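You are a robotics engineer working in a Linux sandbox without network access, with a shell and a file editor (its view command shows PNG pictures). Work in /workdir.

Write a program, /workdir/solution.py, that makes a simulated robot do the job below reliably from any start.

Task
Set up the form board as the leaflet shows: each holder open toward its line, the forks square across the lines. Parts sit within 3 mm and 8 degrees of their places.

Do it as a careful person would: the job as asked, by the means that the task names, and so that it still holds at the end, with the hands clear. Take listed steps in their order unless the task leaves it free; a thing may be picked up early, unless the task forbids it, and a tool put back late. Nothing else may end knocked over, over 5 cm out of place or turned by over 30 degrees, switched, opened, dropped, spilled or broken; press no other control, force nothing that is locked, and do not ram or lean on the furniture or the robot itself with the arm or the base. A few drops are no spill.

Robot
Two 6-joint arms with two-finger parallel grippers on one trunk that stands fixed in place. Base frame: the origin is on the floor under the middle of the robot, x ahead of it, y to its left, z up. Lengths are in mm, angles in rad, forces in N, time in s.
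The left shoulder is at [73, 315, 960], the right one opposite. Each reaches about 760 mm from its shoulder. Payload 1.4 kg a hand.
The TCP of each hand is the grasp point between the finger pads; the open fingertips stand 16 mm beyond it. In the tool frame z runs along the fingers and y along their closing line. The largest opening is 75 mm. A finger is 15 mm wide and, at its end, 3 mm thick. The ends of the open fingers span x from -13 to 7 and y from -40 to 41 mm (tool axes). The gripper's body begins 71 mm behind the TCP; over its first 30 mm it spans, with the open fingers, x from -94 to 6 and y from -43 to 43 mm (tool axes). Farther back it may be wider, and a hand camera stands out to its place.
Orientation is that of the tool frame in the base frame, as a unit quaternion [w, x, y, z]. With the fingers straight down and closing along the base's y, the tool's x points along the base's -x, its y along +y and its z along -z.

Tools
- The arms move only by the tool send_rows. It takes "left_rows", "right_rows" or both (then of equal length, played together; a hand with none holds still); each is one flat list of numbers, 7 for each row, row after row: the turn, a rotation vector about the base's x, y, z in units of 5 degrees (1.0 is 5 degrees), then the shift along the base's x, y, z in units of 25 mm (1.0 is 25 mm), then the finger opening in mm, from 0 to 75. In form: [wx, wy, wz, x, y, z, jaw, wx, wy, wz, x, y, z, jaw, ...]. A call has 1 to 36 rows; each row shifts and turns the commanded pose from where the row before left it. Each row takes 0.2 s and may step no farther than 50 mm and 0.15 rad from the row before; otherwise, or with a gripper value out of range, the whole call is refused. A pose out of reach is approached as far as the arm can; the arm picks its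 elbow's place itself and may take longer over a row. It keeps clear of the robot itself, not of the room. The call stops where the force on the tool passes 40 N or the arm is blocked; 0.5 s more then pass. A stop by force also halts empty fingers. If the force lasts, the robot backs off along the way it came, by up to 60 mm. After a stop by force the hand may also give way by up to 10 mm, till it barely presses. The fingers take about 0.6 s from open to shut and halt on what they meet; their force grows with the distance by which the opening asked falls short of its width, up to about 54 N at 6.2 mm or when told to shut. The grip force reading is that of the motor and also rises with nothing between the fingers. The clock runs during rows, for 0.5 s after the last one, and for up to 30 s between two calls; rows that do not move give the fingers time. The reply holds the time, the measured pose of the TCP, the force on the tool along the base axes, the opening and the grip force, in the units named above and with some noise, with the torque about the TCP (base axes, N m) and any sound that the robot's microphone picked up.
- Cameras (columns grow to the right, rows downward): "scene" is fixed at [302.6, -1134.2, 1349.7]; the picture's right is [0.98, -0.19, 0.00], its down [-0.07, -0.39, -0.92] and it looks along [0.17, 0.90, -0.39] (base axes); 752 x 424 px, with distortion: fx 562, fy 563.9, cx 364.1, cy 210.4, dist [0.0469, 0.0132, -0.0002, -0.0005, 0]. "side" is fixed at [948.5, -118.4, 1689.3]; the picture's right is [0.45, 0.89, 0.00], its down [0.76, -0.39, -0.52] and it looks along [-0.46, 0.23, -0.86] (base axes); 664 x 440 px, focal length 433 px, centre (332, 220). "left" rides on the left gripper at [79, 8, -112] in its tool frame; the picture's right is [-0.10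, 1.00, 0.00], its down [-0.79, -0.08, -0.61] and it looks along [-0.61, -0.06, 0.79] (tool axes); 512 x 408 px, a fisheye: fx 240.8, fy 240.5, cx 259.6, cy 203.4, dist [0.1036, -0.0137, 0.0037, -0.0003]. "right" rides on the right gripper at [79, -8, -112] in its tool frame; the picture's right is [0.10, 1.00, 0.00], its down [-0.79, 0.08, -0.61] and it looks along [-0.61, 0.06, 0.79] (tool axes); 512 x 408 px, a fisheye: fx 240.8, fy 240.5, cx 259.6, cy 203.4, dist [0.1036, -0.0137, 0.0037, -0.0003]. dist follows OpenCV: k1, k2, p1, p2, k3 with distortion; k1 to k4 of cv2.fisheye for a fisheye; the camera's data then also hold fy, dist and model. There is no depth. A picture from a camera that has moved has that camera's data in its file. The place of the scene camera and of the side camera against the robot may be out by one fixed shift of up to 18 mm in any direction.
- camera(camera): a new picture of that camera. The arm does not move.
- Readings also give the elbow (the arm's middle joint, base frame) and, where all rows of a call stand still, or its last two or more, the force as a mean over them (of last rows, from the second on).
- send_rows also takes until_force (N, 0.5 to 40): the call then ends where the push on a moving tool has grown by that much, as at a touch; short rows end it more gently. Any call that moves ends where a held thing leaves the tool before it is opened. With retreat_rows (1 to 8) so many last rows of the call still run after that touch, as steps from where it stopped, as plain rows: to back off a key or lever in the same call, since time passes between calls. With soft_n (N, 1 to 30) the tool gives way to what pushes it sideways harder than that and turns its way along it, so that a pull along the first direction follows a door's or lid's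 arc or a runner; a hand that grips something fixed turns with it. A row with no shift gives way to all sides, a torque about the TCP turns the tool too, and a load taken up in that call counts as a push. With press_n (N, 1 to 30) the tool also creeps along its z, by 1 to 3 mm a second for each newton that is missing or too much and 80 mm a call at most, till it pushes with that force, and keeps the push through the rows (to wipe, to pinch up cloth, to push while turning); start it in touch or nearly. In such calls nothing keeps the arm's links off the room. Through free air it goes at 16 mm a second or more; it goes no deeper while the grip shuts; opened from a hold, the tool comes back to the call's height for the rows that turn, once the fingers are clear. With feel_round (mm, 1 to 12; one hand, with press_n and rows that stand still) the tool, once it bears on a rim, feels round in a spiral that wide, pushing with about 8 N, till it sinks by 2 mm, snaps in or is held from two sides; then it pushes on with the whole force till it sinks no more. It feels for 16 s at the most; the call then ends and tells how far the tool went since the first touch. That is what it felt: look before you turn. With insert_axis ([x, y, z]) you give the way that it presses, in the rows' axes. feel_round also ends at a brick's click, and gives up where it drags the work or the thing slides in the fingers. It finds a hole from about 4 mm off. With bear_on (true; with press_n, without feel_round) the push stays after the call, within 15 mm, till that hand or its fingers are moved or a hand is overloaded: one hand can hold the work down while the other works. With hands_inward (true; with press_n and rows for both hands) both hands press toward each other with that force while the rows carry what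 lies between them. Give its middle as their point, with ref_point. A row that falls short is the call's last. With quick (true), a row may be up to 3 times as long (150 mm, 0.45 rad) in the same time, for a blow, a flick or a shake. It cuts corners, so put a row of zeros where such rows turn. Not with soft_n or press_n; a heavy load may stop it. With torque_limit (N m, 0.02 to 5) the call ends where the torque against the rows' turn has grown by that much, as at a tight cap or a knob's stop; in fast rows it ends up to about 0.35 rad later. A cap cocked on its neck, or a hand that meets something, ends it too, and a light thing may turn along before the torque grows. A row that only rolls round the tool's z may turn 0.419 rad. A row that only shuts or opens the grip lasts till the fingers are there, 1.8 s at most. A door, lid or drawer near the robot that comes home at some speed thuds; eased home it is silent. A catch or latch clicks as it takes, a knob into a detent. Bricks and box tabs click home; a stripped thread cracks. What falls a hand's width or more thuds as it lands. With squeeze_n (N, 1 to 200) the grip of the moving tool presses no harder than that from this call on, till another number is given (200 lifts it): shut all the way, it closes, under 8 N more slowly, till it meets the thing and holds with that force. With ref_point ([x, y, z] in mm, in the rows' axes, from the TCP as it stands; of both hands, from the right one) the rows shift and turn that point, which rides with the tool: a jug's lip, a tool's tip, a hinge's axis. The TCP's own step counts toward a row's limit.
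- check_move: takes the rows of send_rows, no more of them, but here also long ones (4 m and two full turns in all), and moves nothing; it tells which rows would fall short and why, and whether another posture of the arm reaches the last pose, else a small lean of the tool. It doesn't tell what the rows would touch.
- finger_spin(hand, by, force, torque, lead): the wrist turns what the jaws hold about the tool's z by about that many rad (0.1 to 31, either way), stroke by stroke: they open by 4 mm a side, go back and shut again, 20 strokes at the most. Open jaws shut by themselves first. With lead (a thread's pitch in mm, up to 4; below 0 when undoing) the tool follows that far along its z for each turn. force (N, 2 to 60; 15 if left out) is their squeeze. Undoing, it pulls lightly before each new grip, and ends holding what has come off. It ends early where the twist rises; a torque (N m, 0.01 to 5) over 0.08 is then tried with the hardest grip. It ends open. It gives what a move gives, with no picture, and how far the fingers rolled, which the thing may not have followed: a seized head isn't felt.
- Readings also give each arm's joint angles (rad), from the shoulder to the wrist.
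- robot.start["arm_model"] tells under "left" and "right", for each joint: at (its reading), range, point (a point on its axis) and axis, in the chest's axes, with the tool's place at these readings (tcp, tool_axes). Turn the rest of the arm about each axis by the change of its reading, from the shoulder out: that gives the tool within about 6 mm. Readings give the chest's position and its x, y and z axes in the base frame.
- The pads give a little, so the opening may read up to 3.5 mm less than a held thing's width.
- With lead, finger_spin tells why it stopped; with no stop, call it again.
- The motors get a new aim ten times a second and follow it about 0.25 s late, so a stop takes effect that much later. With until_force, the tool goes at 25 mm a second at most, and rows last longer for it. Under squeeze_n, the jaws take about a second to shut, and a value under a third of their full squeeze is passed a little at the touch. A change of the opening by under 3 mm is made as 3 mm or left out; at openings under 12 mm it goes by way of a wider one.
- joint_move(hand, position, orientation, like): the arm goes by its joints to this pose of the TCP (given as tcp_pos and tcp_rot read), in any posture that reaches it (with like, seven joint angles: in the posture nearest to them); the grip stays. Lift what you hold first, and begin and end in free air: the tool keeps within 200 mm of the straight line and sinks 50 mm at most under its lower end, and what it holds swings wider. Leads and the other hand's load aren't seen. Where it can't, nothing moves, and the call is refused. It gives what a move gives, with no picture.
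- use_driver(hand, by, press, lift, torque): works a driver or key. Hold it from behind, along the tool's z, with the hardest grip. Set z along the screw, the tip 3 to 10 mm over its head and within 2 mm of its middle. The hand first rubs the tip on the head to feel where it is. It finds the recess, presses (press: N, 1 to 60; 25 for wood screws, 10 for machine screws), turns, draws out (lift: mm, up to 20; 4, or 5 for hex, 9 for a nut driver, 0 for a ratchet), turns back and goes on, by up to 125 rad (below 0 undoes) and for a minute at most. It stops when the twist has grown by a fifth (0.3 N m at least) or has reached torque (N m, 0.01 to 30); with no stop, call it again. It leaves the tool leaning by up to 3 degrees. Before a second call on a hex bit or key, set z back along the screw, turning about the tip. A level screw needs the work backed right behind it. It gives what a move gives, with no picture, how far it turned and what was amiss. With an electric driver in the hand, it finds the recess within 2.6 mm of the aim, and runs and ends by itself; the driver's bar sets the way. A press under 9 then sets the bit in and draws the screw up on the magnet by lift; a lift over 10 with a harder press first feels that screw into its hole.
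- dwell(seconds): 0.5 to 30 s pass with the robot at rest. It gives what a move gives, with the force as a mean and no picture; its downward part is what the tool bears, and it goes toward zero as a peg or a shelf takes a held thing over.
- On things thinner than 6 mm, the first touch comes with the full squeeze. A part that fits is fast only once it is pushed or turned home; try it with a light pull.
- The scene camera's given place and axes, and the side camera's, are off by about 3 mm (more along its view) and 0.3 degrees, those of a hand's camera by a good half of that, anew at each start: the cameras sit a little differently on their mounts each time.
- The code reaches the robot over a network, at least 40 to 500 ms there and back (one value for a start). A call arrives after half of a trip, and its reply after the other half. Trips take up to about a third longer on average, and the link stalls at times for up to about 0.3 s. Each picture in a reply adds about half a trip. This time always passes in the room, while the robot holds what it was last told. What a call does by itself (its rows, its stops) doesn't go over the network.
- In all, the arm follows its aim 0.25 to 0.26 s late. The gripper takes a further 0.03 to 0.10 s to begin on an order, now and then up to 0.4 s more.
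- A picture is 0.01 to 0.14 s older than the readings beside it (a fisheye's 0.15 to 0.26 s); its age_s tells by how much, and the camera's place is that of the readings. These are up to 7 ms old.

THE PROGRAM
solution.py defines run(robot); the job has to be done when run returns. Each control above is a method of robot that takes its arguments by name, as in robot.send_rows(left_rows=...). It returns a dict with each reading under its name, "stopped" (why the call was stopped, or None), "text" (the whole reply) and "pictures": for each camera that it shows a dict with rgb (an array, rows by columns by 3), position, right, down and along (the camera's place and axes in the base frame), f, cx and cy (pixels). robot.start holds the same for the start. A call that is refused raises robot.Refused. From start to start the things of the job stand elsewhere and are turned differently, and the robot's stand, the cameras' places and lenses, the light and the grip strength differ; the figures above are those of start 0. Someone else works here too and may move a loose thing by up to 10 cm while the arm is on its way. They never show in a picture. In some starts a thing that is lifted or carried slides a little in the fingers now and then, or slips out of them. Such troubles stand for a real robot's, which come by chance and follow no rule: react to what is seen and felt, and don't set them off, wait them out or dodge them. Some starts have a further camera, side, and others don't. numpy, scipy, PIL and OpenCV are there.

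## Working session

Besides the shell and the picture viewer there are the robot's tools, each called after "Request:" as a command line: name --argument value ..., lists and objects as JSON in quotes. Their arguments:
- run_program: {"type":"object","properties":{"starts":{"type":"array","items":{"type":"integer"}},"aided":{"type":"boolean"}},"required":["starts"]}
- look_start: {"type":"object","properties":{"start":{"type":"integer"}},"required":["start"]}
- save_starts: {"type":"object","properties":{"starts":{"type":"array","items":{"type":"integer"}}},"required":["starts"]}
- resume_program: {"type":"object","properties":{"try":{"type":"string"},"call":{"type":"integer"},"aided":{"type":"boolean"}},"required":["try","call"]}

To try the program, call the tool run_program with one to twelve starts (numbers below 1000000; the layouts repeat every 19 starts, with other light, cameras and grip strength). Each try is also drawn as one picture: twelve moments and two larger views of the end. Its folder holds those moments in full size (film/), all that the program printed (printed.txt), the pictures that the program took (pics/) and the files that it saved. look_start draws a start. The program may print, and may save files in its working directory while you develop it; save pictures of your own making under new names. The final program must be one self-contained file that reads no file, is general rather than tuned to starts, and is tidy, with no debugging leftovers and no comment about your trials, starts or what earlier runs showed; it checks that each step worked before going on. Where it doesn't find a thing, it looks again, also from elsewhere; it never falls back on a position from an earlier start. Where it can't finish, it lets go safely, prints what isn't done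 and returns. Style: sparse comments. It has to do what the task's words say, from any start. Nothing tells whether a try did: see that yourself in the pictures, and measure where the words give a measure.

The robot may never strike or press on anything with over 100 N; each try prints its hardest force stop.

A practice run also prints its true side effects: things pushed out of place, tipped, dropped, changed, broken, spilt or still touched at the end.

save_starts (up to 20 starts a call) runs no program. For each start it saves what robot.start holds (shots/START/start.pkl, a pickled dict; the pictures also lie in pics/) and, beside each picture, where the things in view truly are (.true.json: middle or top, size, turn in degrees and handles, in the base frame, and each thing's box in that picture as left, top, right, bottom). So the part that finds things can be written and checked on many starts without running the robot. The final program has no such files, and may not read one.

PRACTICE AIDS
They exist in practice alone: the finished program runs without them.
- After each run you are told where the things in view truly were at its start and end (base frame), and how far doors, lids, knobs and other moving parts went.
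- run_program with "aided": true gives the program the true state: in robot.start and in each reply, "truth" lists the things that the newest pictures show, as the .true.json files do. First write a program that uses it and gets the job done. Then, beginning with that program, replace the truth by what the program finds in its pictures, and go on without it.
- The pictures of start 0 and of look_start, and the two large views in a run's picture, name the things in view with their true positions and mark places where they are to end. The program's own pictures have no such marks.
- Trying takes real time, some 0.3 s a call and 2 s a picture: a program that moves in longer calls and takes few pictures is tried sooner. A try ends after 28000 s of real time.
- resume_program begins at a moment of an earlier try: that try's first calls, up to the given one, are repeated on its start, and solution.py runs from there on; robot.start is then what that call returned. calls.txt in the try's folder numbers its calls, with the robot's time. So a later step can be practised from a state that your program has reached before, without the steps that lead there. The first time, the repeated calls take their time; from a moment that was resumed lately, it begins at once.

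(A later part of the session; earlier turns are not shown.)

```bash
cd /workdir && cat src/10_base* src/20_station* src/25_parts*
```

```text
"""Sets up the form board: holders, clip nests, guide posts and forks, in the leaflet's order.

All places are in the board's frame (origin in the middle of its top, x away from the robot,
y to the left). Every hand picture is registered on the board's drawing, which also calibrates
the arms. Parts are found by fitting their models to the pictures.
"""
import collections
import functools
import itertools

import cv2
import numpy as np
from scipy import ndimage
from scipy.optimize import least_squares
from scipy.sparse.csgraph import dijkstra
from scipy.spatial import ConvexHull, cKDTree
from scipy.spatial.transform import Rotation

PI = np.pi
UP = np.array([0.0, 0.0, 1.0])
rad = np.radians


# ---------------------------------------------------------------- poses

def unit(v):
    v = np.asarray(v, float)
    return v / np.maximum(np.linalg.norm(v, axis=-1, keepdims=True), 1e-12)


def norm(v):
    return np.linalg.norm(v, axis=-1)


def rot(v):
    v = np.asarray(v, float)
    if v.ndim == 1:
        return cv2.Rodrigues(v)[0]
    return Rotation.from_rotvec(np.nan_to_num(v.reshape(-1, 3))).as_matrix().reshape(v.shape + (3,))


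def rotvec(R):
    return Rotation.from_matrix(R.reshape(-1, 3, 3)).as_rotvec().reshape(R.shape[:-1])


def pose(R=np.eye(3), p=(0, 0, 0)):
    R, p = np.asarray(R, float), np.asarray(p, float)
    T = np.zeros(np.broadcast_shapes(R.shape[:-2], p.shape[:-1]) + (4, 4))
    T[..., :3, :3], T[..., :3, 3], T[..., 3, 3] = R, p, 1
    return T


def shift(p):
    return pose(p=p)


def turn(v):
    return pose(rot(v))


def twist(x):
    x = np.asarray(x, float)
    return pose(rot(x[..., :3]), x[..., 3:6])


def untwist(T):
    return np.concatenate([rotvec(T[..., :3, :3]), T[..., :3, 3]], -1)


def inv(T):
    R = np.swapaxes(T[..., :3, :3], -1, -2)
    return pose(R, -(R @ T[..., :3, 3:])[..., 0])


def carry(T, P):
    P = np.asarray(P, float)
    if T.ndim == 2:
        return P @ T[:3, :3].T + T[:3, 3]
    if P.ndim == 1:
        return T[..., :3, :3] @ P + T[..., :3, 3]
    return P @ np.swapaxes(T[..., :3, :3], -1, -2) + T[..., None, :3, 3]


def angle(a, b):
    return np.arccos(np.clip((unit(a) * unit(b)).sum(-1), -1, 1))


def align(a, b):
    """The shortest turn that takes direction a to direction b."""
    axis = np.cross(a, b)
    if norm(axis) < 1e-9:
        axis = np.cross(a, [0.6, 0.8, 0.013])
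    return rot(unit(axis) * angle(a, b))


def blend(A, B, t):
    return pose(rot(rotvec(B[:3, :3] @ A[:3, :3].T) * t) @ A[:3, :3], A[:3, 3] * (1 - t) + B[:3, 3] * t)


# ---------------------------------------------------------------- arm kinematics (base frame)

SIDE = {"left": 1, "right": -1}
Q_LOW = np.array([-2.583, -1.536, 0.035, -1.536, 0.035, -2.059])
Q_HIGH = np.array([3.019, 2.059, 3.054, 1.536, 3.107, 2.059])
Q_SQUARE = np.array([0, 0, PI / 2, PI / 2, PI / 2, 0])
JOINT_AT = np.array([[0, 0, 0], [20, 0, 0], [20, 0, 264], [265, 0, 324], [265, 0, 250], [265, 0, 250.0]])
FINGERS_DOWN = np.diag([-1.0, 1, -1])
UPPER_ARM, FOREARM, FOREARM_BEND = 264.0, np.hypot(245, 60), np.arctan2(60, 245)
LINK_MASS = np.array([1.5, 1.0, 0.47, 0.4, 0.7])
WRIST_LINK, WRIST_IN_TOOL = 74.0, np.array([-44, 0, -166.3])


def forward(side, q):
    """Tool pose, joint points and joint axes, from the arm's root."""
    q = np.asarray(q, float)
    axes = np.array([[0, 0, -side], [0, 1, 0], [0, 1, 0], [0, 1, 0], [side, 0, 0], [0, 0, side]], float)
    T = np.broadcast_to(np.eye(4), q.shape[:-1] + (4, 4))
    points, directions = [], []
    for i in range(6):
        points.append(carry(T, JOINT_AT[i]))
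        directions.append(T[..., :3, :3] @ axes[i])
        R = rot((q[..., i, None] - Q_SQUARE[i]) * axes[i])
        T = T @ pose(R, JOINT_AT[i] - R @ JOINT_AT[i])
    tool = T @ pose(FINGERS_DOWN, JOINT_AT[5] - FINGERS_DOWN @ WRIST_IN_TOOL)
    return tool, np.stack(points, -2), np.stack(directions, -2)


def inverse(side, T):
    """Joint angles for tool poses given from the arm's root; NaN where out of reach."""
    W = carry(T, WRIST_IN_TOOL)
    yaw = np.arctan2(W[..., 1], W[..., 0])
    M = rot(-yaw[..., None] * UP) @ T[..., :3, :3] @ FINGERS_DOWN
    pitch = np.arctan2(M[..., 0, 2], M[..., 2, 2])
    lean = -np.arcsin(np.clip(M[..., 1, 2], -1, 1))
    roll = np.arctan2(M[..., 1, 0], M[..., 1, 1])
    x = np.hypot(W[..., 0], W[..., 1]) - JOINT_AT[1, 0] + WRIST_LINK * np.sin(pitch)
    z = W[..., 2] + WRIST_LINK * np.cos(pitch)
    c = (x * x + z * z - UPPER_ARM ** 2 - FOREARM ** 2) / (2 * UPPER_ARM * FOREARM)
    bend = np.arccos(np.where(np.abs(c) <= 1, c, np.nan))
    q2 = np.arctan2(x, z) - np.arctan2(FOREARM * np.sin(bend), UPPER_ARM + FOREARM * np.cos(bend))
    q3 = bend + FOREARM_BEND
    return np.stack([-side * yaw, q2, q3, pitch + PI - q2 - q3, PI / 2 + side * lean, side * roll], -1)


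def gravity_torque(side, q):
    tool, points, axes = forward(side, q)
    centres = np.concatenate([(points[..., 1:5, :] + points[..., 2:, :]) / 2, carry(tool, (-40, 0, -95))[..., None, :]], -2)
    moments = np.cross(centres[..., None, :, :] - points[..., None, :], -9.81e-3 * UP)
    return ((moments * axes[..., None, :]).sum(-1) * LINK_MASS * (np.arange(6)[:, None] <= np.arange(1, 6))).sum(-1)


def joint_room(q):
    """How far the joints are from their ends and the elbow from straight."""
    room = np.minimum(q - Q_LOW, Q_HIGH - q).min(-1)
    return np.nan_to_num(np.minimum(room, 4 * (0.9985 - np.cos((q[..., 2] - FOREARM_BEND) / 2))), nan=-1.0)


# ---------------------------------------------------------------- convex models

class Solid:
    def __init__(self, vertices, tag="body"):
        self.tag = tag
        self.vertices = np.asarray(vertices, float)
        hull = ConvexHull(self.vertices)
        _, first, face = np.unique(np.round(hull.equations, 4) + 0.0, axis=0, return_index=True, return_inverse=True)
        face = face.ravel()
        self.normals, self.offsets = hull.equations[first, :3], hull.equations[first, 3]
        self.triangles = self.vertices[hull.simplices]
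        self.edges = []
        for i, (corners, beside) in enumerate(zip(hull.simplices, hull.neighbors)):
            for k, j in enumerate(beside):
                if i < j and face[i] != face[j]:
                    a, b = self.vertices[np.delete(corners, k)]
                    self.edges.append((a, b, self.normals[face[i]], self.normals[face[j]]))

    def distance(self, P):
        return (self.normals @ P.reshape(-1, 3).T + self.offsets[:, None]).max(0).reshape(P.shape[:-1])

    def hit(self, origin, rays):
        """Distance along each ray to the solid, inf if it misses."""
        slope = self.normals @ rays.reshape(-1, 3).T
        with np.errstate(divide="ignore", invalid="ignore"):
            t = -(self.normals @ origin.reshape(-1, 3).T + self.offsets[:, None]) / slope
        near, far = np.where(slope < 0, t, -np.inf).max(0), np.where(slope >= 0, t, np.inf).min(0)
        return np.where((near < far) & (near > 0), near, np.inf).reshape(np.broadcast_shapes(origin.shape, rays.shape)[:-1])

    def moved(self, T):
        return Solid(carry(T, self.vertices), self.tag)


def box(x0, x1, y0, y1, z0, z1, tag="body"):
    return Solid(list(itertools.product((x0, x1), (y0, y1), (z0, z1))), tag)


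def lathe(profile, at=(0, 0), tag="body", sides=20):
    a = np.arange(sides) * 2 * PI / sides
    grow = 2 / (1 + np.cos(PI / sides))
    return Solid([(at[0] + grow * r * np.cos(t), at[1] + grow * r * np.sin(t), z) for r, z in profile for t in a], tag)


def rod(a, b, radius, tag="body", sides=6):
    a, b = np.asarray(a, float), np.asarray(b, float)
    return lathe([(radius, 0), (radius, norm(b - a))], tag=tag, sides=sides).moved(pose(align(UP, b - a), a))


def distance(solids, P):
    return np.min([s.distance(P) for s in solids], axis=0)


def depth(solids, origin, rays):
    return np.min([s.hit(origin, rays) for s in solids], axis=0)


def surface_points(solids, step):
    """Points spread over the outside of the solids, corners and edges first."""
    found = [s.vertices for s in solids]
    for s in solids:
        found += [np.linspace(a, b, int(norm(b - a) / step) + 2) for a, b, _, _ in s.edges]
    for s in solids:
        for a, b, c in s.triangles:
            n = int(2 * max(norm(b - a), norm(c - a), norm(c - b)) / step) + 1
            i, j = np.triu_indices(n + 1)
            found.append(a + np.outer(i, b - a) / n + np.outer(j - i, c - a) / n)
    P = np.vstack(found)
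    P = P[distance(solids, P) > -0.3]
    tree, free, keep = cKDTree(P), np.ones(len(P), bool), []
    for i in range(len(P)):
        if free[i]:
            keep.append(i)
            free[tree.query_ball_point(P[i], 0.7 * step)] = False
    return P[keep]


# ---------------------------------------------------------------- the board's drawing and the station

HOLDER_PLACES = {"red": (0, 200, -90), "blue": (118, 70, 180), "yellow": (-90, -202, 90), "green": (80, -200, 135)}
NEST_PLACES = [(0, 22, 0), (-90, -148, 0)]
POST_PLACES = [(25, 94, 0), (-27, -12, 0), (-55, -61, 0), (29, -108, 0)]
FORK_PLACES = [(0, 140, 0), (66, 70, 90), (0, -75, 0), (35, -155, 45), (-90, -105, 0)]
SPARE_HOLES = [(80, 150), (85, -10), (100, -70), (-75, 35)]
FORK_RACK_HOLES = [(x, y) for x in range(-125, 126, 50) for y in (308, 362)]
HOLDER_RACK_HOLES = [(x, y) for x in (86, 22, -42, -106) for y in (-306, -334)]
PIN_PITCH, PIN_LENGTH, TABLE = 28.0, 14.0, -20.0


def place_pose(place):
    return pose(rot(UP * rad(place[2])), (place[0], place[1], 0))


HOLDER_HOLES = [tuple(carry(place_pose(p), (s * PIN_PITCH / 2, 0, 0))[:2])
                for p in HOLDER_PLACES.values() for s in (-1, 1)]
BOARD_HOLES = HOLDER_HOLES + [p[:2] for p in NEST_PLACES + POST_PLACES + FORK_PLACES] + SPARE_HOLES
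HOLE_MARKS = np.array([(*h, -2.2) for h in BOARD_HOLES] + [(*h, 0) for h in FORK_RACK_HOLES + HOLDER_RACK_HOLES])

BOARD = box(-150, 150, -240, 240, TABLE, 0, "board")
STATION = [BOARD,
           box(-145, 145, 287, 383, TABLE, 0, "rack"), box(-145, 145, 275, 395, TABLE, TABLE + 3, "rack"),
           box(-140, 120, -354, -286, TABLE, 0, "rack"), box(-140, 120, -366, -274, TABLE, TABLE + 3, "rack"),
           box(245, 470, -665, -495, TABLE, 110, "bin"), box(285, 470, 495, 685, TABLE, 15, "coil")]
BENCH = box(-207, 470, -685, 685, TABLE - 30, TABLE, "bench")
LEAFLET = Solid([(x, y, TABLE + z) for x, z in ((0, 0), (193, 0), (140, 265), (150, 265)) for y in (-210, 210)], "leaflet")
LEAFLET_ZONE = box(170, 480, -340, 340, TABLE, 250)
SHOULDER_PLATE = box(-80, 162, -440, 440, 830, 895, "robot")


def drawn_lines():
    """The printed strokes as (points, width)."""
    def frame(place, corners):
        return carry(place_pose(place), [(x, y, 0) for x, y in corners])[:, :2]

    def ring(place, r):
        return frame(place, [(r * np.cos(a), r * np.sin(a)) for a in np.linspace(0, 2 * PI, 17)])

    lines = [([(0, 177), (0, 36)], 6), ([(0, 8), (0, -120), (63.7, -183.7)], 6), ([(0, 70), (95, 70)], 3.5),
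             ([(0, -35), (-55, -35), (-90, -70), (-90, -134)], 3.5), ([(-90, -162), (-90, -179)], 3.5),
             ([(143, 233), (-143, 233), (-143, -233), (143, -233), (143, 233)], 0.6),
             ([(-85, 227), (-137, 227), (-137, 83), (-85, 83), (-85, 227)], 0.5)]
    lines += [(frame(p, [(24, 20), (-25, 20), (-25, -20), (24, -20)]), 2) for p in HOLDER_PLACES.values()]
    lines += [(frame(p, [(15.5, 8.5), (-15.5, 8.5), (-15.5, -8.5), (15.5, -8.5), (15.5, 8.5)]), 0.8)
              for p in FORK_PLACES]
    return lines + [(ring(p, 11.9), 1.5) for p in POST_PLACES] + [(ring(p, 13.7), 0.8) for p in NEST_PLACES]


def line_marks():
    """Points on the strokes, clear of holes and crossings, with their directions and widths."""
    marks = []
    for k, (points, width) in enumerate(drawn_lines()):
        for a, b in zip(np.array(points[:-1], float), np.array(points[1:], float)):
            n = max(int(norm(b - a) / (4 if width > 1 else 7)), 1)
            ends = 0.5 if n < 3 else 1
            marks += [(*(a + (b - a) * t), *unit(b - a), width, k) for t in np.linspace(ends / n, 1 - ends / n, max(n - 1, 1))]
    M = np.array(marks)
    gap = norm(M[:, None, :2] - M[None, :, :2]) - M[None, :, 4] / 2
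    keep = (np.where(M[:, None, 5] != M[None, :, 5], gap, 99).min(1) > 3.5)
    keep &= norm(M[:, None, :2] - HOLE_MARKS[None, :, :2]).min(1) > 9.5
    M, zero = M[keep], np.zeros((keep.sum(), 1))
    return np.hstack([M[:, :2], zero]), np.hstack([M[:, 2:4], zero]), M[:, 4]


def ink_map():
    """Distance in mm from each square millimetre of the tops to the nearest print, hole or screw."""
    def at(points):
        return np.rint((np.array(points, float)[..., ::-1] + INK_ORIGIN[::-1]) * 16).astype(np.int32)

    blank = np.ones(2 * INK_ORIGIN, np.uint8)
    for points, width in drawn_lines():
        cv2.polylines(blank, [at(points)], False, 0, max(int(width), 1), shift=4)
    for spots, r in ((BOARD_HOLES, 7), (FORK_RACK_HOLES + HOLDER_RACK_HOLES + SCREWS, 5)):
        for p in spots:
            cv2.circle(blank, at(p).tolist(), 16 * r, 0, -1, shift=4)
    for x0, x1, y0, y1 in LETTERING:
        cv2.rectangle(blank, *at([(x0, y0), (x1, y1)]).tolist(), 0, -1, shift=4)
    return cv2.distanceTransform(blank, cv2.DIST_L2, 5)


SCREWS = [(132, 224), (132, -224), (-132, -224), (-132, 40)]
LETTERING = [(x - 7, x + 7, y - 10, y + 10) for x, y in ((-32, 200), (118, 32), (-122, -202), (122, -200))] + [
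    (-107, -91, 113, 197), (-119, -112, 92, 218), (-132, -124, 115, 196)]
INK_ORIGIN = np.array([160, 400])
INK = ink_map()
HOLES = cKDTree(HOLE_MARKS[:, :2])
LINE_POINTS, LINE_ALONG, LINE_WIDTH = line_marks()


# ---------------------------------------------------------------- the hand (tool frame)

def finger(sign):
    """One finger with its pad at y = 0, as two convex pieces."""
    tip = [(x, y, 15.5) for x in (6.5, -3) for y in (0, 3)]
    neck = [(6.5, 0.5, -7), (6.5, 6, -7), (-19, 0.5, -7), (-19, 4, -7)]
    root = [(6.5, 2.5, -64), (6.5, 24, -64), (6.5, 24, -48), (-82, 2.5, -64), (-90, 24, -64),
            (-60, 2, -46), (-90, 24, -59)]
    return [Solid(np.array(v) * (1, sign, 1), "finger") for v in (tip + neck, neck + root)]


FINGER = {1: finger(1), -1: finger(-1)}
HAND_BODY = [box(-94, 6, -43, 43, -92, -70, "hand"), box(-88, -70, -12, 12, -112, -92, "hand"),
             lathe([(30, -195), (30, -92)], (-44, 0), "hand", 12)]
SLIDE = {s: box(-8, 6.5, -34 * s, 24 * s, -72, -62, "hand") for s in (1, -1)}
CAMERA_ARM = [box(72, 100, -21, 21, -135, -107), rod((-15, 0, -122), (80, 0, -122), 9)]
FINGER_POINTS = np.vstack([P[(P[:, 2] > -12) == tip] for tip, step in ((True, 6.0), (False, 12.0))
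                           for P in [surface_points(FINGER[1], step)]]) + (0, 0.01, 0)
FINGERS = np.vstack([FINGER_POINTS, FINGER_POINTS * (1, -1, 1)])
BODY_POINTS = surface_points(HAND_BODY + CAMERA_ARM, 16.0)


def hand_depth(origin, rays, jaw):
    """Distance along rays (tool frame) to the hand."""
    d = depth(HAND_BODY, origin, rays)
    for s in (1, -1):
        d = np.minimum(d, depth(FINGER[s] + [SLIDE[s]], origin - (0, s * jaw / 2, 0), rays))
    return d



def finger_points(jaw):
    return FINGERS + np.sign(FINGERS) * (0, jaw / 2, 0)


# ---------------------------------------------------------------- the parts (origin on the board's top, z up)

def sphere_points(n):
    z = 1 - (np.arange(n) + 0.5) * 2 / n
    a = np.arange(n) * PI * (3 - 5 ** 0.5)
    return np.c_[np.sqrt(1 - z * z) * np.cos(a), np.sqrt(1 - z * z) * np.sin(a), z]


SIGHTS = sphere_points(240)
Outline = collections.namedtuple("Outline", "points along rim")
Templates = collections.namedtuple("Templates", "spots areas tags points along weights")
TAGS = ("body", "steel", "bore")


class Model:
    def __init__(self, kind, solids, centre, symmetry, detail, boost=(1, 1), pins=((0, 0),), step=2.0):
        """detail is the weight of the metal and the bore in a match, boost that of the colour and of the edges."""
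        self.kind, self.solids, self.symmetry, self.detail, self.boost = kind, solids, symmetry, detail, boost
        self.centre = np.array([0, 0, centre], float)
        self.pins = np.array([(x, y, 0.0) for x, y in pins])
        corners = np.vstack([s.vertices for s in solids])
        self.middle = (corners.min(0) + corners.max(0)) / 2
        self.radius = norm(corners - self.middle).max()
        self.reach = norm(corners - self.centre).max()
        self.hull = corners[ConvexHull(corners).vertices]
        found = []
        for s in solids:
            others = [o for o in solids if o is not s]
            for a, b, n1, n2 in s.edges:
                n = int(np.ceil(norm(b - a) / step))
                for P in a + np.outer((np.arange(n) + 0.5) / n, b - a):
                    sharp = n1 @ n2 < 0.75
                    probes = P + 0.3 * np.array([n1 - 0.5 * n2, n2 - 0.5 * n1])
                    seam = others and distance(others, probes).min() < 0 < distance(others, P[None] + 0.3 * (n1 + n2))
                    buried = others and distance(others, P[None] + 0.3 * (n1 + n2)) < 0
                    if not seam and not buried:
                        found.append((*P, *unit(b - a), *n1, *n2, sharp, norm(b - a) / n))
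        self.edge_table = np.array(found)

    def points(self):
        return surface_points(self.solids, 3.0)

    def few_points(self):
        return surface_points(self.solids, 0.22 * self.radius + 1)

    def templates(self):
        """For each line of sight, points spread over what is seen of the part and along its edges."""
        def spread(count, among):
            return np.linspace(0, among, count, endpoint=False).astype(int)

        grid = np.moveaxis(np.mgrid[-1:1:61j, -1:1:61j], 0, -1).reshape(-1, 2) * self.radius
        cell, rows = (self.radius / 30) ** 2, []
        grid = grid[norm(grid) < self.radius]
        grid = grid[np.argsort(np.rint(grid[:, 0] / 4) * 1e3 + grid[:, 1], kind="stable")]
        tag_of = np.array([TAGS.index(s.tag) for s in self.solids])
        for sight in SIGHTS:
            origins = self.middle + 100 * sight + grid @ align(UP, sight)[:, :2].T
            hits = np.array([s.hit(origins, -sight) for s in self.solids])
            far, tags = hits.min(0), tag_of[hits.argmin(0)]
            spots, areas = [], []
            for count, k in ((70, tags == 0), (30, tags > 0)):
                k = np.flatnonzero(k & np.isfinite(far))
                areas += [len(k) * cell / count] * count
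                spots += list(k[spread(count, len(k))]) if len(k) else [spots[0] if spots else far.argmin()] * count
            edge = self.outline(self.middle + 250 * sight)
            length = np.cumsum(norm(np.cross(edge.along, sight)))
            k = np.searchsorted(length, (np.arange(110) + 0.5) / 110 * length[-1])
            along = edge.along[k] / norm(np.cross(edge.along[k], sight))[:, None] * length[-1] / 110
            rows.append((origins[spots] - far[spots, None] * sight, areas, tags[spots], edge.points[k], along, edge.rim[k]))
        spots, areas, tags, points, along, rim = (np.array(x, np.float32) for x in zip(*rows))
        areas *= np.where(tags > 0, self.detail, 1)
        steel = distance([s for s in self.solids if s.tag == "body"], points) > 0.5
        weights = ((0.7 + 0.3 * rim) * np.where(steel, min(self.detail, 1), 1)).astype(np.float32)
        along /= (norm(along) * rim * weights).sum(1).mean()
        return Templates(spots, areas / areas.sum(1).mean(), tags.astype(np.int32), points, along, weights)

    def lookalikes(self):
        """Turns of the part that leave it looking much the same."""
        turns = Rotation.create_group("O").as_matrix() if self.symmetry else np.array([np.eye(3), np.diag([1.0, -1, -1])])
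        return pose(turns, self.centre - turns @ self.centre)

    def apart(self, A, B):
        """How far poses differ: in mm at the centre, and in rad beyond the part's symmetry."""
        turns = [angle(A[..., :3, 2], B[..., :3, 2])]
        if self.symmetry:
            a = angle(A[..., :3, 0], B[..., :3, 0])
            turns.append(a if self.symmetry == 1 else np.minimum(a, PI - a))
        return norm(carry(A, self.centre) - carry(B, self.centre)), np.max(turns, axis=0)

    def nearest(self, T, like):
        """The pose that is the same as T for this part and turned most like the other."""
        if not self.symmetry:
            return pose(align(like[:3, 2], T[:3, 2]) @ like[:3, :3], T[:3, 3])
        return T @ turn(UP * PI) if self.symmetry == 2 and T[:3, 0] @ like[:3, 0] < 0 else T

    def outline(self, eye):
        """The edge points seen from eye, their directions, lengths and whether they lie on the rim."""
        E = self.edge_table
        front1, front2 = (((eye - E[:, :3]) * E[:, k:k + 3]).sum(1) > 0 for k in (6, 9))
        rim = front1 != front2
        keep = rim | (front1 & (E[:, 12] > 0))
        E, rim = E[keep], rim[keep]
        to = E[:, :3] + 0.05 * (E[:, 6:9] + E[:, 9:12]) - eye
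        seen = depth(self.solids, eye, unit(to)) > norm(to) - 0.5
        return Outline(E[seen, :3], E[seen, 3:6] * E[seen, 13:], rim[seen])


def pin(x=0):
    return lathe([(2.7, -PIN_LENGTH), (3.7, 1 - PIN_LENGTH), (3.7, 0.3)], (x, 0), "steel", 12)


HOLDER = Model("holder", [box(-22.8, 22.8, -17.8, 17.8, 0.3, 9.2), box(-22.8, -16.1, -17.8, 17.8, 9.2, 29.6),
                          box(-16.1, 22.8, 12.9, 17.8, 9.2, 23.6), box(-16.1, 22.8, -17.8, -12.9, 9.2, 23.6),
                          pin(-14), pin(14)], 12, 1, 2.5, (0.9, 1.7), pins=((-14, 0), (14, 0)))
NEST = Model("nest", [lathe([(12, 0), (12, 29.7)]), pin(), lathe([(3.6, 29.6), (3.6, 29.8)], tag="bore", sides=12)],
             14, 0, 2.0, (1, 2.5))
POST = Model("post", [lathe([(10, 0), (10, 4.4)]), lathe([(6.5, 4.4), (6.5, 54.3)]),
                      lathe([(9.35, 54.3), (9.35, 57.2)]), pin()], 28, 0, 1.5)
FORK = Model("fork", [box(-13.2, 13.2, -6.8, 6.8, 0, 12), pin()]
             + [rod((s * x0, 0, z0), (s * x1, 0, z1), 2.4, "steel", 10) for s in (1, -1)
                for x0, z0, x1, z1 in ((8.6, 12, 8.6, 46), (8.6, 46, 12.2, 59.3))], 8, 2, 0.5, (1.5, 1.5))
MODELS = {"red": HOLDER, "blue": HOLDER, "yellow": HOLDER, "green": HOLDER, "white": NEST, "orange": POST, "black": FORK}
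PLACES = ([(colour, place_pose(p)) for colour, p in HOLDER_PLACES.items()] + [("white", place_pose(p)) for p in NEST_PLACES]
          + [("orange", place_pose(p)) for p in POST_PLACES] + [("black", place_pose(p)) for p in FORK_PLACES])
STOCK = collections.Counter(colour for colour, _ in PLACES)
```

```bash
cd /workdir && cat src/30_view* src/40_arm* src/45_ground*
```

```text
# ---------------------------------------------------------------- pictures

def sample(image, uv):
    uv = np.asarray(uv, np.float32)
    flat = uv.reshape(-1, 2)
    if not len(flat):
        return np.zeros(uv.shape[:-1] + image.shape[2:], image.dtype)
    grid = np.resize(flat, (-(-len(flat) // 1024), 1024, 2))
    out = cv2.remap(image, grid, None, cv2.INTER_LINEAR, borderMode=cv2.BORDER_REPLICATE)
    return out.reshape((-1,) + image.shape[2:])[:len(flat)].reshape(uv.shape[:-1] + image.shape[2:])


def peak(score, steps):
    """Place and height of each row's maximum, between the samples."""
    k = np.clip(score.argmax(1), 1, len(steps) - 2)
    rows = np.arange(len(score))
    a, b, c = score[rows, k - 1], score[rows, k], score[rows, k + 1]
    between = np.clip(0.5 * (a - c) / np.minimum(a - 2 * b + c, -1e-9), -1, 1)
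    inner = (b >= a) & (b >= c)
    return steps[k] + between * (steps[1] - steps[0]), np.where(inner, b, -np.inf), k


FAR = 5000
NUDGE = 1e-4
NUDGES = [twist(d * NUDGE) for d in np.eye(6)]
Fix = collections.namedtuple("Fix", "T covariance at A b marks share expected")


class Lens:
    def __init__(self, picture):
        self.focal = np.array([picture["f"], picture.get("fy", picture["f"])])
        self.centre = np.array([picture["cx"], picture["cy"]])
        self.k = np.asarray(picture["dist"], float)
        self.size = np.array(picture["rgb"].shape[1::-1])
        self.grid = self.rays(np.stack(np.meshgrid(*map(np.arange, self.size)), -1))

    def stretch(self, t):
        t2 = t * t
        return 1 + t2 * (self.k[0] + t2 * (self.k[1] + t2 * (self.k[2] + t2 * self.k[3])))

    def project(self, X):
        r = np.hypot(X[..., 0], X[..., 1]) + 1e-9
        t = np.minimum(np.arctan2(r, X[..., 2]), 1.6)
        return X[..., :2] * (t * self.stretch(t) / r)[..., None] * self.focal + self.centre

    def rays(self, uv):
        xy = (np.asarray(uv, float) - self.centre) / self.focal
        t = d = norm(xy) + 1e-12
        for _ in range(8):
            t = d / self.stretch(t)
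        return np.concatenate([xy * (np.sin(t) / d)[..., None], np.cos(t)[..., None]], -1)

    def hand_depth(self, mount, jaw):
        coarse = hand_depth(mount[:3, 3], self.grid[::2, ::2] @ mount[:3, :3].T, jaw)
        return cv2.erode(self.full(np.minimum(coarse, FAR).astype(np.uint16)), np.ones((5, 5)))

    def full(self, half):
        return np.repeat(np.repeat(half, 2, 0), 2, 1)[:self.size[1], :self.size[0]]

    def inside(self, uv, border=3):
        return (((uv >= border) & (uv <= self.size - 1 - border)).all(-1)
                & (norm((uv - self.centre) / self.focal) < 1.16 - border / self.focal[0]))


class View:
    """A hand picture. T is the camera's pose, mount its pose in the tool frame."""

    def __init__(self, picture, lens, mount, T, jaw):
        self.raw, self.lens, self.mount, self.T, self.jaw = picture["rgb"], lens, mount, T, jaw
        self.hand = lens.hand_depth(mount, jaw)
        rgb = self.rgb
        self.ink = np.log(rgb.min(2) + 8)
        self.white = np.percentile(rgb.mean(2), 97)
        self.spots = self.dark_spots(rgb.mean(2))

    @property
    def rgb(self):
        return cv2.GaussianBlur(self.raw.astype(np.float32), (0, 0), 0.6)

    @property
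    def tool(self):
        return self.T @ inv(self.mount)

    def project(self, P, T=None):
        return self.lens.project(carry(inv(self.T if T is None else T), P))

    def rays(self, uv):
        return self.lens.rays(uv) @ self.T[:3, :3].T

    def doubt(self, point):
        """Covariance of the turn about a point, and of its shift, that the doubt in the camera's pose makes."""
        R = self.T[:3, :3]
        J = np.block([[R, np.zeros((3, 3))], [np.cross(R.T, point - self.T[:3, 3]).T, R]])
        return J @ self.covariance @ J.T

    def hand_at(self, uv):
        at = np.clip(np.rint(uv).astype(int), 0, self.lens.size - 1)
        return self.hand[at[..., 1], at[..., 0]]

    def unhidden(self, P, things=(), T=None):
        """Which points are in the picture and hidden neither by the hand nor by the things."""
        T = self.T if T is None else T
        uv, offset = self.project(P, T), P - T[:3, 3]
        reach, rays = norm(offset), unit(offset)
        seen = self.lens.inside(uv) & (self.hand_at(uv) > reach)
        for model, at in things:
            to = carry(at, model.middle) - T[:3, 3]
            near = seen & (norm(np.cross(rays, to)) < model.radius + 1)
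            if near.any():
                seen[near] = depth(model.solids, carry(inv(at), T[:3, 3]), rays[near] @ at[:3, :3]) > reach[near] - 1
        return seen

    @staticmethod
    def dark_spots(gray):
        """Middles of the round dark spots on a light ground."""
        ground = cv2.morphologyEx(gray, cv2.MORPH_CLOSE, cv2.getStructuringElement(cv2.MORPH_ELLIPSE, (27, 27)))
        dark = (ground - gray) / (ground + 1) * (ground > 0.45 * np.percentile(ground, 90))
        labels, _ = ndimage.label(dark > 0.45)
        spots = [(-99.0, -99.0)]
        for i, where in enumerate(ndimage.find_objects(labels)):
            m = labels[where] == i + 1
            if 3 <= m.sum() <= 400 and max(m.shape) < 3 * min(m.shape) and m.mean() > 0.5:
                y, x = ndimage.center_of_mass(m * (dark[where] - 0.4))
                spots.append((x + where[1].start, y + where[0].start))
        return np.array(spots)

    def match_marks(self, T, reach, things):
        """Pairs board marks with the picture: points, image normals, targets along them, and spreads."""
        holes = HOLE_MARKS[self.unhidden(HOLE_MARKS, things, T)]
        holes = holes[(T[2, 3] - holes[:, 2]) / norm(holes - T[:3, 3]) ** 2 > 1 / 900]
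        gap, k = cKDTree(self.spots).query(self.project(holes, T))
        expected = 2 * len(holes)
        holes, spots = holes[gap < reach + 0.5], self.spots[k[gap < reach + 0.5]]
        found = [(holes, np.tile(n, (len(holes), 1)), spots @ n, 0.2 + 45 / norm(holes - T[:3, 3]), np.ones(len(holes)))
                 for n in np.eye(2)]

        seen = self.unhidden(LINE_POINTS, things, T)
        P, along, width = LINE_POINTS[seen], LINE_ALONG[seen], LINE_WIDTH[seen]
        uv = self.project(P, T)
        tangent = unit(self.project(P + along, T) - uv)
        n = tangent[:, ::-1] * (1, -1)
        wide = width * np.abs(((self.project(P + np.cross(along, UP), T) - uv) * n).sum(1))
        steps = np.arange(-reach - 0.5, reach + 0.6, 0.5)

        def profile(aside):
            at = uv[:, None] + (steps + aside[:, None])[..., None] * n[:, None]
            return np.mean([sample(self.ink, at + s * tangent[:, None]) for s in (-1.5, 0, 1.5)], 0)

        core = np.maximum(wide / 2 - 1, 0.3)
        a, b = profile(-wide / 2 - 2), profile(wide / 2 + 2)
        ridge = (a + b - profile(-core) - profile(core)) / 2
        offset, height, k = peak(ridge - 0.6 * np.abs(a - b), steps)
        paper = np.minimum(a, b)[np.arange(len(k)), k] > np.log(0.45 * self.white)
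        good = paper & (height > 0.04 + 0.07 * np.minimum(wide, 3)) & (wide > 0.25) & (wide < 16)
        plain = 0.25 * ((wide > 1.2) & (wide < 16))
        found.append((P[good], n[good], ((uv * n).sum(1) + offset)[good], np.where(width[good] > 1, 0.45, 0.7), plain[good]))
        return [np.concatenate(x) for x in zip(*found)], expected + plain.sum()

    def register(self, start, covariance, things=(), T=None, widest=None):
        """Fits the camera's pose to the board's marks, given its expected pose and the covariance of that."""
        T = start if T is None else T
        prior = np.linalg.inv(covariance)
        spread = np.sqrt(np.trace(covariance[:3, :3]) + np.trace(covariance[3:, 3:]) / 200 ** 2) * self.lens.focal[0]
        widest = widest or np.clip(2.5 * spread, 3, 10)
        for reach in [r for r in (10, 7, 4.5, 3) if r <= widest] + [2, 2]:
            (P, n, target, sigma, worth), expected = self.match_marks(T, reach, things)
            for _ in range(4):
                uv = self.project(P, T)
                miss = target - (uv * n).sum(1)
                J = np.stack([((self.project(P, T @ d) - uv) * n).sum(1) / NUDGE for d in NUDGES], 1)
                w = 1 / sigma / (1 + (miss / (0.3 * reach)) ** 2)
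                A, b, at = J * w[:, None], miss * w, T
                T = T @ twist(np.linalg.solve(A.T @ A + prior, A.T @ b - prior @ untwist(inv(start) @ T)))
        marks = float(worth @ np.exp(-(miss / 1.2) ** 2))
        reduced = np.linalg.qr(np.vstack([np.c_[A, b], np.zeros((7, 7))]), mode="r")[:6]
        return Fix(T, np.linalg.inv(A.T @ A + prior), at, reduced[:, :6], reduced[:, 6], marks, marks / max(expected, 1), expected)

    def board_white(self):
        P = np.stack(np.meshgrid(np.arange(-140, 141, 7), np.arange(-230, 231, 7), [0.0]), -1).reshape(-1, 3)
        seen = sample(self.rgb, self.project(P[self.unhidden(P)]))
        return np.median(seen[seen.sum(1) >= np.median(seen.sum(1))], 0) if len(seen) > 40 else np.full(3, self.white)

    def board_guesses(self, T, count=8):
        """Camera poses that lay the board's holes on the dark spots; only T's height and tilt need be near."""
        votes = []
        yaws = rot(UP * rad(np.arange(-30, 31, 3.0))[:, None])
        holes = HOLE_MARKS @ np.swapaxes(yaws, 1, 2)
        for ax, ay in itertools.product(rad(np.arange(-8, 9, 2.0)), repeat=2):
            R = rot((ax, ay, 0)) @ T[:3, :3]
            rays = self.lens.rays(self.spots[1:]) @ R.T
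            rays = rays[rays[:, 2] < -0.4]
            centres = (rays * T[2, 3] / -rays[:, 2:])[None, :, None, :2] - holes[:, None, :, :2]
            for yaw, found in zip(yaws, centres):
                cell = np.clip(found.reshape(-1, 2) / 6 + 100, 0, 199).astype(int)
                grid = np.bincount(cell @ (200, 1), minlength=200 ** 2).reshape(200, 200).astype(np.float32)
                grid = cv2.GaussianBlur(grid[1:-1, 1:-1], (3, 3), 1.0)
                best = (np.array(np.unravel_index(grid.argmax(), grid.shape)) - 98.5) * 6
                votes.append((grid.max(), inv(pose(yaw, (*best, 0))) @ pose(R, (0, 0, T[2, 3]))))
        return [v[1] for v in sorted(votes, key=lambda v: -v[0])[:count]]


# ---------------------------------------------------------------- an arm and its calibration

BOARD_GUESS = np.array([460.0, -30, 760])
# joint offsets, sag per N m, play against the last way, play with the load, wind-up, root pose, camera mount
CALIBRATION_MEAN = np.r_[np.zeros(6), np.array([0, 0.6, 0.7, 4.5, 4, 0, -2.6, -0.3, -0.3, -0.7, -0.7, -0.7,
                                                0, 0, 0, 1.7, 1.7, 1.7]) * 1e-3, [-0.08] * 6, np.zeros(12)]
CALIBRATION_SPREAD = np.r_[np.array([15, 15, 15, 45, 45, 45, 0.01, 0.3, 0.5, 2, 2, 2] + [0.6] * 12) * 1e-3, [0.03] * 6,
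                           0.008, 0.015, 0.3, 200, 200, 15, [0.003] * 3, [1.7] * 3]
POSE_NOISE = np.array([1.5e-3] * 3 + [0.3] * 3)
PLAY = 0.005
STIFFNESS = np.array([80, 80, 80, 10, 10, 10]) * 1e3
# how far a joint's aim leads it by friction, by friction per N m and per N m of load
LEAD_MEAN = np.array([[4.2, 3.5, 3.5, 6.0, 8.5, 7.8], [0, 1.05, 0.9, 1, 1, 0], [0, -0.3, 0, 0, 0, 0]]) * 1e-3
LEAD_SPREAD = np.repeat([1.5, 0.25, 0.3], 6) * 1e-3
LEAD_NOISE = np.array([1.5, 3, 2.5, 3, 2, 2.5]) * 1e-3
COMMAND_SPREAD = np.r_[[0.005] * 3, [2.0] * 3, np.zeros(18)]
LINK_BLEND = np.array([np.maximum(1 - np.abs(np.arange(6) - t), 0) for t in np.r_[1:3.1:0.2, 3.5, 4]])
HAND_BALLS = np.array([(0, 0, -20), (-60, 0, -80), (-15, 0, -80), (-44, 0, -125), (70, 0, -120.0)])


class Stopped(Exception):
    pass


class Arm:
    def __init__(self, robot, name):
        self.robot, self.name, self.side = robot, name, SIDE[name]
        self.root_in_base = np.asarray(robot.start["chest position"], float).round() + (60, 300 * self.side, 0)
        self.x, self.covariance = CALIBRATION_MEAN.copy(), np.diag(CALIBRATION_SPREAD ** 2)
        self.root_guess = shift(self.root_in_base - BOARD_GUESS)
        self.fixes, self.whites, self.way, self.q = [], [], np.zeros(6), None
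        self.leads, self.lead_covariance = LEAD_MEAN.copy(), np.diag(np.r_[np.zeros(6), LEAD_SPREAD] ** 2)
        self.start_over(robot.start)
        self.jaw, self.partner = min(self.width, 75.0), None
        picture = self.picture(robot.start)
        self.lens = Lens(picture)
        self.given_mount = inv(self.sent) @ self.given_camera(picture)
        self.open_view = cv2.erode(self.lens.hand_depth(self.given_mount, 75), np.ones((25, 25))) > 1e3

    def picture(self, reply=None):
        if reply is None or self.name not in reply["pictures"]:
            reply = self.robot.camera(camera=self.name)
        return reply["pictures"][self.name]

    def given_camera(self, picture):
        R = Rotation.from_matrix(np.array([picture[k] for k in ("right", "down", "along")]).T).as_matrix()
        return pose(R, picture["position"] - self.root_in_base)

    def read(self, reply):
        q = np.delete(np.asarray(reply[self.name + "_joint angles"], float), 2)
        if self.q is not None:
            self.way = np.clip(self.way + 2 * (q - self.q) / PLAY, -1, 1)
        self.q, self.width = q, reply[self.name + "_gripper_width"]
        self.force = np.asarray(reply[self.name + "_contact_force"], float)  #dev

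    def start_over(self, reply):
        """At the start and after a stop, the robot's commanded pose is the measured one."""
        self.read(reply)
        self.aim, self.sent = self.q.copy(), forward(self.side, self.q)[0]
        self.lead_covariance[:6] = self.lead_covariance[:, :6] = 0
        self.lead_covariance += np.diag(COMMAND_SPREAD ** 2)

    # ---- where the hand truly is

    def joint_error(self, x, torque, way=0, lag=0):
        return (x[..., :6] + x[..., 6:12] * torque + x[..., 12:18] * way + x[..., 18:24] * np.tanh(torque / 0.05)
                + x[..., 24:30] * lag)

    def root(self, x):
        return self.root_guess @ twist(x[..., 30:36])

    def mount(self, x):
        return self.given_mount @ twist(x[..., 36:42])

    def tool_at(self, x, q, torque, way, lag):
        return self.root(x) @ forward(self.side, q + self.joint_error(x, torque, way, lag))[0]

    @property
    def state(self):
        return self.q, gravity_torque(self.side, self.q), self.way.copy(), self.aim - self.q

    @property
    def tool(self):
        return self.tool_at(self.x, *self.state)

    def links(self, q):
        """Tool poses and points along the arm, in the board's frame, for joint readings q."""
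        tool, joints, axes = forward(self.side, q + self.joint_error(self.x, gravity_torque(self.side, q)))
        wrist_motor = joints[..., 4:5, :] + 50 * self.side * axes[..., 4:5, :]
        points = np.concatenate([LINK_BLEND @ joints, wrist_motor], -2)
        return self.root(self.x) @ tool, carry(self.root(self.x), points)

    def bulk(self, q):
        """Middles of balls of about 50 mm radius that cover the arm and its hand."""
        tool, points = self.links(q)
        return np.concatenate([points, carry(tool, HAND_BALLS)], -2)

    def solve(self, T, rough=False):
        """The joint readings at which the tool truly is at T."""
        q = inverse(self.side, inv(self.root(self.x)) @ T) - self.x[:6]
        return q if rough else q + self.x[:6] - self.joint_error(self.x, gravity_torque(self.side, q))

    def cameras(self, states):
        """Camera poses for the states, under the calibration and under each of its nudges."""
        x = (self.x + np.vstack([np.zeros(len(self.x)), np.diag(CALIBRATION_SPREAD * NUDGE)]))[:, None]
        return self.tool_at(x, *map(np.array, zip(*states))) @ self.mount(x)

    def expected_camera(self, state):
        cameras = self.cameras([state])[:, 0]
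        J = untwist(inv(cameras[0]) @ cameras[1:]).T / NUDGE / CALIBRATION_SPREAD
        return cameras[0], J @ self.covariance @ J.T + np.diag((1.5 * POSE_NOISE) ** 2)

    def adopt(self, other):
        """Takes the board's place from the other arm as a first guess."""
        self.root_guess = other.root(other.x) @ shift(self.root_in_base - other.root_in_base)

    def calibrate(self, rounds=2):
        states, fixes = zip(*self.fixes)
        noise = np.ones((len(fixes), 1, 1)) * POSE_NOISE
        noise[-1] *= 0.5
        A, b, at = (np.array([getattr(f, k) for f in fixes]) for k in ("A", "b", "at"))
        whiten = np.linalg.inv(np.linalg.cholesky(np.eye(6) + A * noise ** 2 @ np.swapaxes(A, 1, 2)))
        for k in range(rounds):
            miss = (whiten @ (A @ untwist(inv(at) @ self.cameras(states))[..., None] - b[..., None]))[..., 0]
            w = 1 / np.sqrt(1 + (miss[0] ** 2).sum(-1, keepdims=True) / 20) if k else 1.0
            J, r = ((miss[1:] - miss[0]) * w).reshape(len(self.x), -1).T / NUDGE, (miss[0] * w).ravel()
            covariance = np.linalg.inv(J.T @ J + np.eye(len(self.x)))
            pull = J.T @ r + (self.x - CALIBRATION_MEAN) / CALIBRATION_SPREAD
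            self.x = self.x - covariance @ pull * CALIBRATION_SPREAD
        self.covariance = covariance * np.outer(CALIBRATION_SPREAD, CALIBRATION_SPREAD)

    def look(self, things=(), held=None, reply=None):
        """Takes a picture, places it by the board's marks and improves the calibration with it."""
        state = self.state
        T, covariance = self.expected_camera(state)
        view = View(self.picture(reply), self.lens, self.mount(self.x), T, self.width)
        things = list(things) + ([(held[0], view.tool @ held[1])] if held else [])
        unsure = np.sqrt(np.trace(covariance[:3, :3])) > 0.015
        fix = view.register(T, covariance, things)
        if fix.share < 0.6 and (unsure or fix.expected > 20):
            others = [view.register(T, covariance * 9, things, guess, 7) for guess in view.board_guesses(T)]
            fix = max([fix] + [f for f in others if f.marks > 14 and f.share > 0.55], key=lambda f: f.marks)
        view.placed = fix.share > 0.5 and fix.marks > (30 if unsure else 3)
        view.sure, view.arm, view.state, view.covariance = view.placed or not unsure, self, state, covariance
        if view.placed:
            view.T, view.covariance = fix.T, fix.covariance
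            if fix.marks > 25:
                self.whites.append(view.board_white())
            self.fixes.append((state, fix))
            self.calibrate(6 if unsure else 2)
            view.mount = self.mount(self.x)
        return view

    def replace(self, view, things):
        """Places an earlier picture anew, with the calibration as it is now."""
        view.T, view.covariance = self.expected_camera(view.state)
        fix = view.register(view.T, view.covariance, things)
        if fix.share > 0.5 and fix.marks > 3:
            view.T, view.covariance = fix.T, fix.covariance

    # ---- moving

    def lead_terms(self, q, way):
        torque = gravity_torque(self.side, q)
        return np.stack(np.broadcast_arrays(way, way * np.abs(torque), torque), -2)

    def lead(self, q, way):
        return (self.lead_terms(q, way) * self.leads).sum(-2)

    def learn_lead(self, way):
        """Learns the friction, and how far the robot's commanded pose has drifted from the one reckoned here."""
        tool, points, axes = forward(self.side, self.aim)
        drift = np.linalg.pinv(np.c_[axes @ tool[:3, :3], np.cross(axes, tool[:3, 3] - points)].T)
        A = np.hstack([drift] + [np.diag(term) for term in self.lead_terms(self.q, way)])[way != 0]
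        miss = (self.aim - self.q - self.lead(self.q, way))[way != 0]
        P = self.lead_covariance + np.diag((0.04 * COMMAND_SPREAD) ** 2)
        expected = A @ P @ A.T + np.diag(LEAD_NOISE[way != 0] ** 2)
        gain = P @ A.T @ np.linalg.inv(expected * np.maximum(np.diag(miss ** 2 / np.diag(expected) / 4), 1))
        step, self.lead_covariance = gain @ miss, P - gain @ A @ P
        self.leads += step[6:].reshape(3, 6)
        self.aim = self.aim - drift @ step[:6]
        self.sent = pose(self.sent[:3, :3] @ rot(-step[:3]), self.sent[:3, 3] - step[3:6])

    def send(self, aims, jaw=None):
        """Sends joint aims as rows, one each 0.2 s, in steps that rounding does not change."""
        self.jaw = self.jaw if jaw is None else float(np.clip(jaw, 0, 75))
        rows = []
        for T in forward(self.side, np.asarray(aims))[0]:
            w, d = rotvec(T[:3, :3] @ self.sent[:3, :3].T), T[:3, 3] - self.sent[:3, 3]
            n = int(max(norm(w) / 0.148, norm(d) / 49)) + 1
            w, d = (w / n / rad(5)).round(3), (d / n).round(1)
            rows += [[*w, *(d / 25), self.jaw]] * n
            self.sent = pose(rot(n * w * rad(5)) @ self.sent[:3, :3], self.sent[:3, 3] + n * d)
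        self.aim = aims[-1]
        for i in range(0, len(rows), 36):
            reply = self.robot.send_rows(**{self.name + "_rows": np.ravel(rows[i:i + 36]).tolist()})
            if reply["stopped"]:
                self.start_over(reply)
                self.partner.start_over(reply)
                raise Stopped(reply["stopped"])
            self.read(reply)

    def follow(self, path, jaw=None, free=True):
        """Takes the joints along a path of readings, leading each one by its friction."""
        steps = np.diff(np.vstack([self.q, path]), axis=0)
        middle = self.lead(self.q, 0.0)
        ways = [np.clip((self.aim - self.q - middle) / (self.lead(self.q, 1.0) - middle), -1, 1)]
        for step in steps:
            ways.append(np.clip(np.where(ways[-1] * step > 0, ways[-1], 0) + step / 0.0015, -1, 1))
        aims = list(path + self.lead(path, np.array(ways[1:])))
        self.send(aims + aims[-1:], jaw)
        last = steps[-4:].sum(0)
        self.way = np.where(np.abs(last) > PLAY, np.sign(last), self.way)
        if free:
            self.learn_lead(np.where((np.abs(last) > 0.012) & (ways[-1] == np.sign(last)), ways[-1], 0))

    def settle(self, T, point=(0, 0, 0), within=0.8, tries=3):
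        """Nudges the joints till a point of the tool is where it would be at pose T."""
        for _ in range(tries):
            miss = carry(self.tool, point) - carry(T, point)
            if norm(miss * (1, 1, 0.6)) < within:
                break
            goal = self.solve(T) - self.joint_error(self.x, 0, self.way) + self.x[:6]
            way = np.sign(goal - self.q) * (np.abs(goal - self.q) > np.array([1.2, 1.2, 1.5, 2.5, 2.5, 6]) * 1e-3)
            still = (self.aim + self.q + self.lead(self.q, 0.0)) / 2
            self.send([np.where(way, goal + self.lead(goal, 0.9 * way), still)] * 2)
        return norm(carry(self.tool, point) - carry(T, point))

    def grip(self, jaw):
        """Moves the fingers alone, with the joints' aims eased so that the hand stays."""
        self.send([(self.aim + self.q + self.lead(self.q, 0.0)) / 2] * 5, jaw)

    def paced(self, path, speed):
        """Resamples a dense joint path into rows that start and end softly; speed in mm/s."""
        tools = forward(self.side, path)[0]
        steps = np.maximum(norm(np.diff(tools[:, :3, 3], axis=0)), 330 * norm(untwist(inv(tools[:-1]) @ tools[1:])[:, :3]))
        s = np.r_[0, np.cumsum(steps + 1e-6)]
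        ramp = np.minimum(0.2 * speed, 2.0 * 1.7 ** np.arange(200))
        n = 1
        while True:
            pace = np.minimum(np.minimum(0.2 * speed, 3 * ramp[:n]), ramp[:n][::-1])
            if pace.sum() >= s[-1] or n == len(ramp):
                break
            n += 1
        return np.stack([np.interp(np.cumsum(pace) * s[-1] / pace.sum(), s, q) for q in path.T], 1)

    def travel(self, stops, speed=230, **options):
        """Goes through joint postures."""
        stops = [self.q] + list(stops)
        self.follow(np.vstack([self.paced(np.linspace(a, b, 30), speed) for a, b in zip(stops, stops[1:])]), **options)

    def glide(self, *poses, speed=80, **options):
        """Goes straight through tool poses."""
        poses = [self.links(self.q)[0]] + list(poses)
        dense = self.solve(np.array([blend(a, b, t) for a, b in zip(poses[:-1], poses[1:]) for t in np.linspace(0, 1, 12)]))
        dense = dense[np.isfinite(dense).all(1)]
        self.follow(self.paced(np.vstack([self.q, np.clip(dense, Q_LOW + 0.02, Q_HIGH - 0.02)]), speed), **options)

    def stroke(self, poses, force):
        """Goes through tool poses while the fingertips press down with about this force."""
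        q = self.solve(poses)
        tool, points, axes = forward(self.side, q)
        q = q - force * np.cross(axes, carry(tool, 15 * UP)[:, None] - points)[..., 2] / STIFFNESS
        self.follow(np.vstack([self.paced(np.array([self.q, q[0]]), 30), self.paced(q, 25)]), free=False)

    def wiggle(self, poses, radii, rows=8):
        """Goes through tool poses, one for each level circle that it runs on the way."""
        t = np.arange(1, rows * (len(poses) - 1) + 1) / rows
        circle = np.interp(t, np.arange(len(radii)), radii)[:, None] * np.c_[np.cos(2 * PI * t), np.sin(2 * PI * t), 0 * t]
        along = [blend(poses[k], poses[k + 1], s - k) for s, k in zip(t, np.ceil(t - 1e-9).astype(int) - 1)]
        self.follow(self.solve(shift(circle) @ np.array(along)), free=False)

# ---------------------------------------------------------------- room to move

class Ground:
    """A height map of solids and parts, widened in steps so that it tells how much room a point has."""
    LOW, CELL, SHAPE = np.array([-420.0, -760]), 1.5, np.array([620, 1014])
    STEPS = np.array([0, 1, 2, 3, 5, 8, 12, 17])
    LINK_ROOM = 45.0

    def __init__(self, things, base=None):
        self.height = np.full(self.SHAPE, -200, np.float32) if base is None else base.height.copy()
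        down, high = unit((1e-6, 2e-6, -1)), 400.0
        for solids, T in things:
            corners = carry(T, np.vstack([s.vertices for s in solids]))
            (i0, j0), (i1, j1) = self.cell(corners.min(0)), self.cell(corners.max(0)) + 1
            P = np.full((i1 - i0, j1 - j0, 3), high)
            P[..., :2] = self.LOW + self.CELL * np.moveaxis(np.mgrid[i0:i1, j0:j1], 0, -1)
            top = high - depth(solids, carry(inv(T), P), down @ T[:3, :3])
            self.height[i0:i1, j0:j1] = np.maximum(self.height[i0:i1, j0:j1], top)

    def cell(self, P):
        return np.clip((P[..., :2] - self.LOW) / self.CELL + 0.5, 0, self.SHAPE - 1).astype(np.int32)

    def index(self, P):
        cell = self.cell(P)
        return cell[..., 0] * self.SHAPE[1] + cell[..., 1]

    def widened(self):
        maps = [self.height]
        for r in list(np.diff(self.STEPS)) + [int(self.LINK_ROOM / self.CELL) - self.STEPS[-1]]:
            x, y = np.mgrid[-r:r + 1, -r:r + 1]
            maps.append(cv2.dilate(maps[-1], (np.hypot(x, y) < r + 0.45).astype(np.uint8)))
        return np.stack(maps[:-1], -1).reshape(-1, len(self.STEPS)), maps[-2].ravel(), maps[-1].ravel()

    def top(self, P):
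        return self.height.ravel()[self.index(P)]

    def room(self, P):
        """About how far each point is from everything, up to 25 mm."""
        tops, widest, _ = self.widened
        k, z, reach = self.index(P), P[..., 2], self.STEPS * self.CELL
        room = np.full(z.shape, reach[-1])
        near = z - widest[k] < reach[-1]
        room[near] = np.minimum(z[near, None] - tops[k[near]], reach).max(1)
        return room

    def link_room(self, P):
        return P[..., 2] - self.widened[2][self.index(P)] - self.LINK_ROOM + 10

    def in_sight(self, P, rays):
        """Whether the ways from the points along the rays are open."""
        ways = [P + rays * d for d in (10, 20, 32, 48, 70, 100, 140, 190)]
        return np.all([W[..., 2] > self.top(W) for W in ways], axis=0)
```

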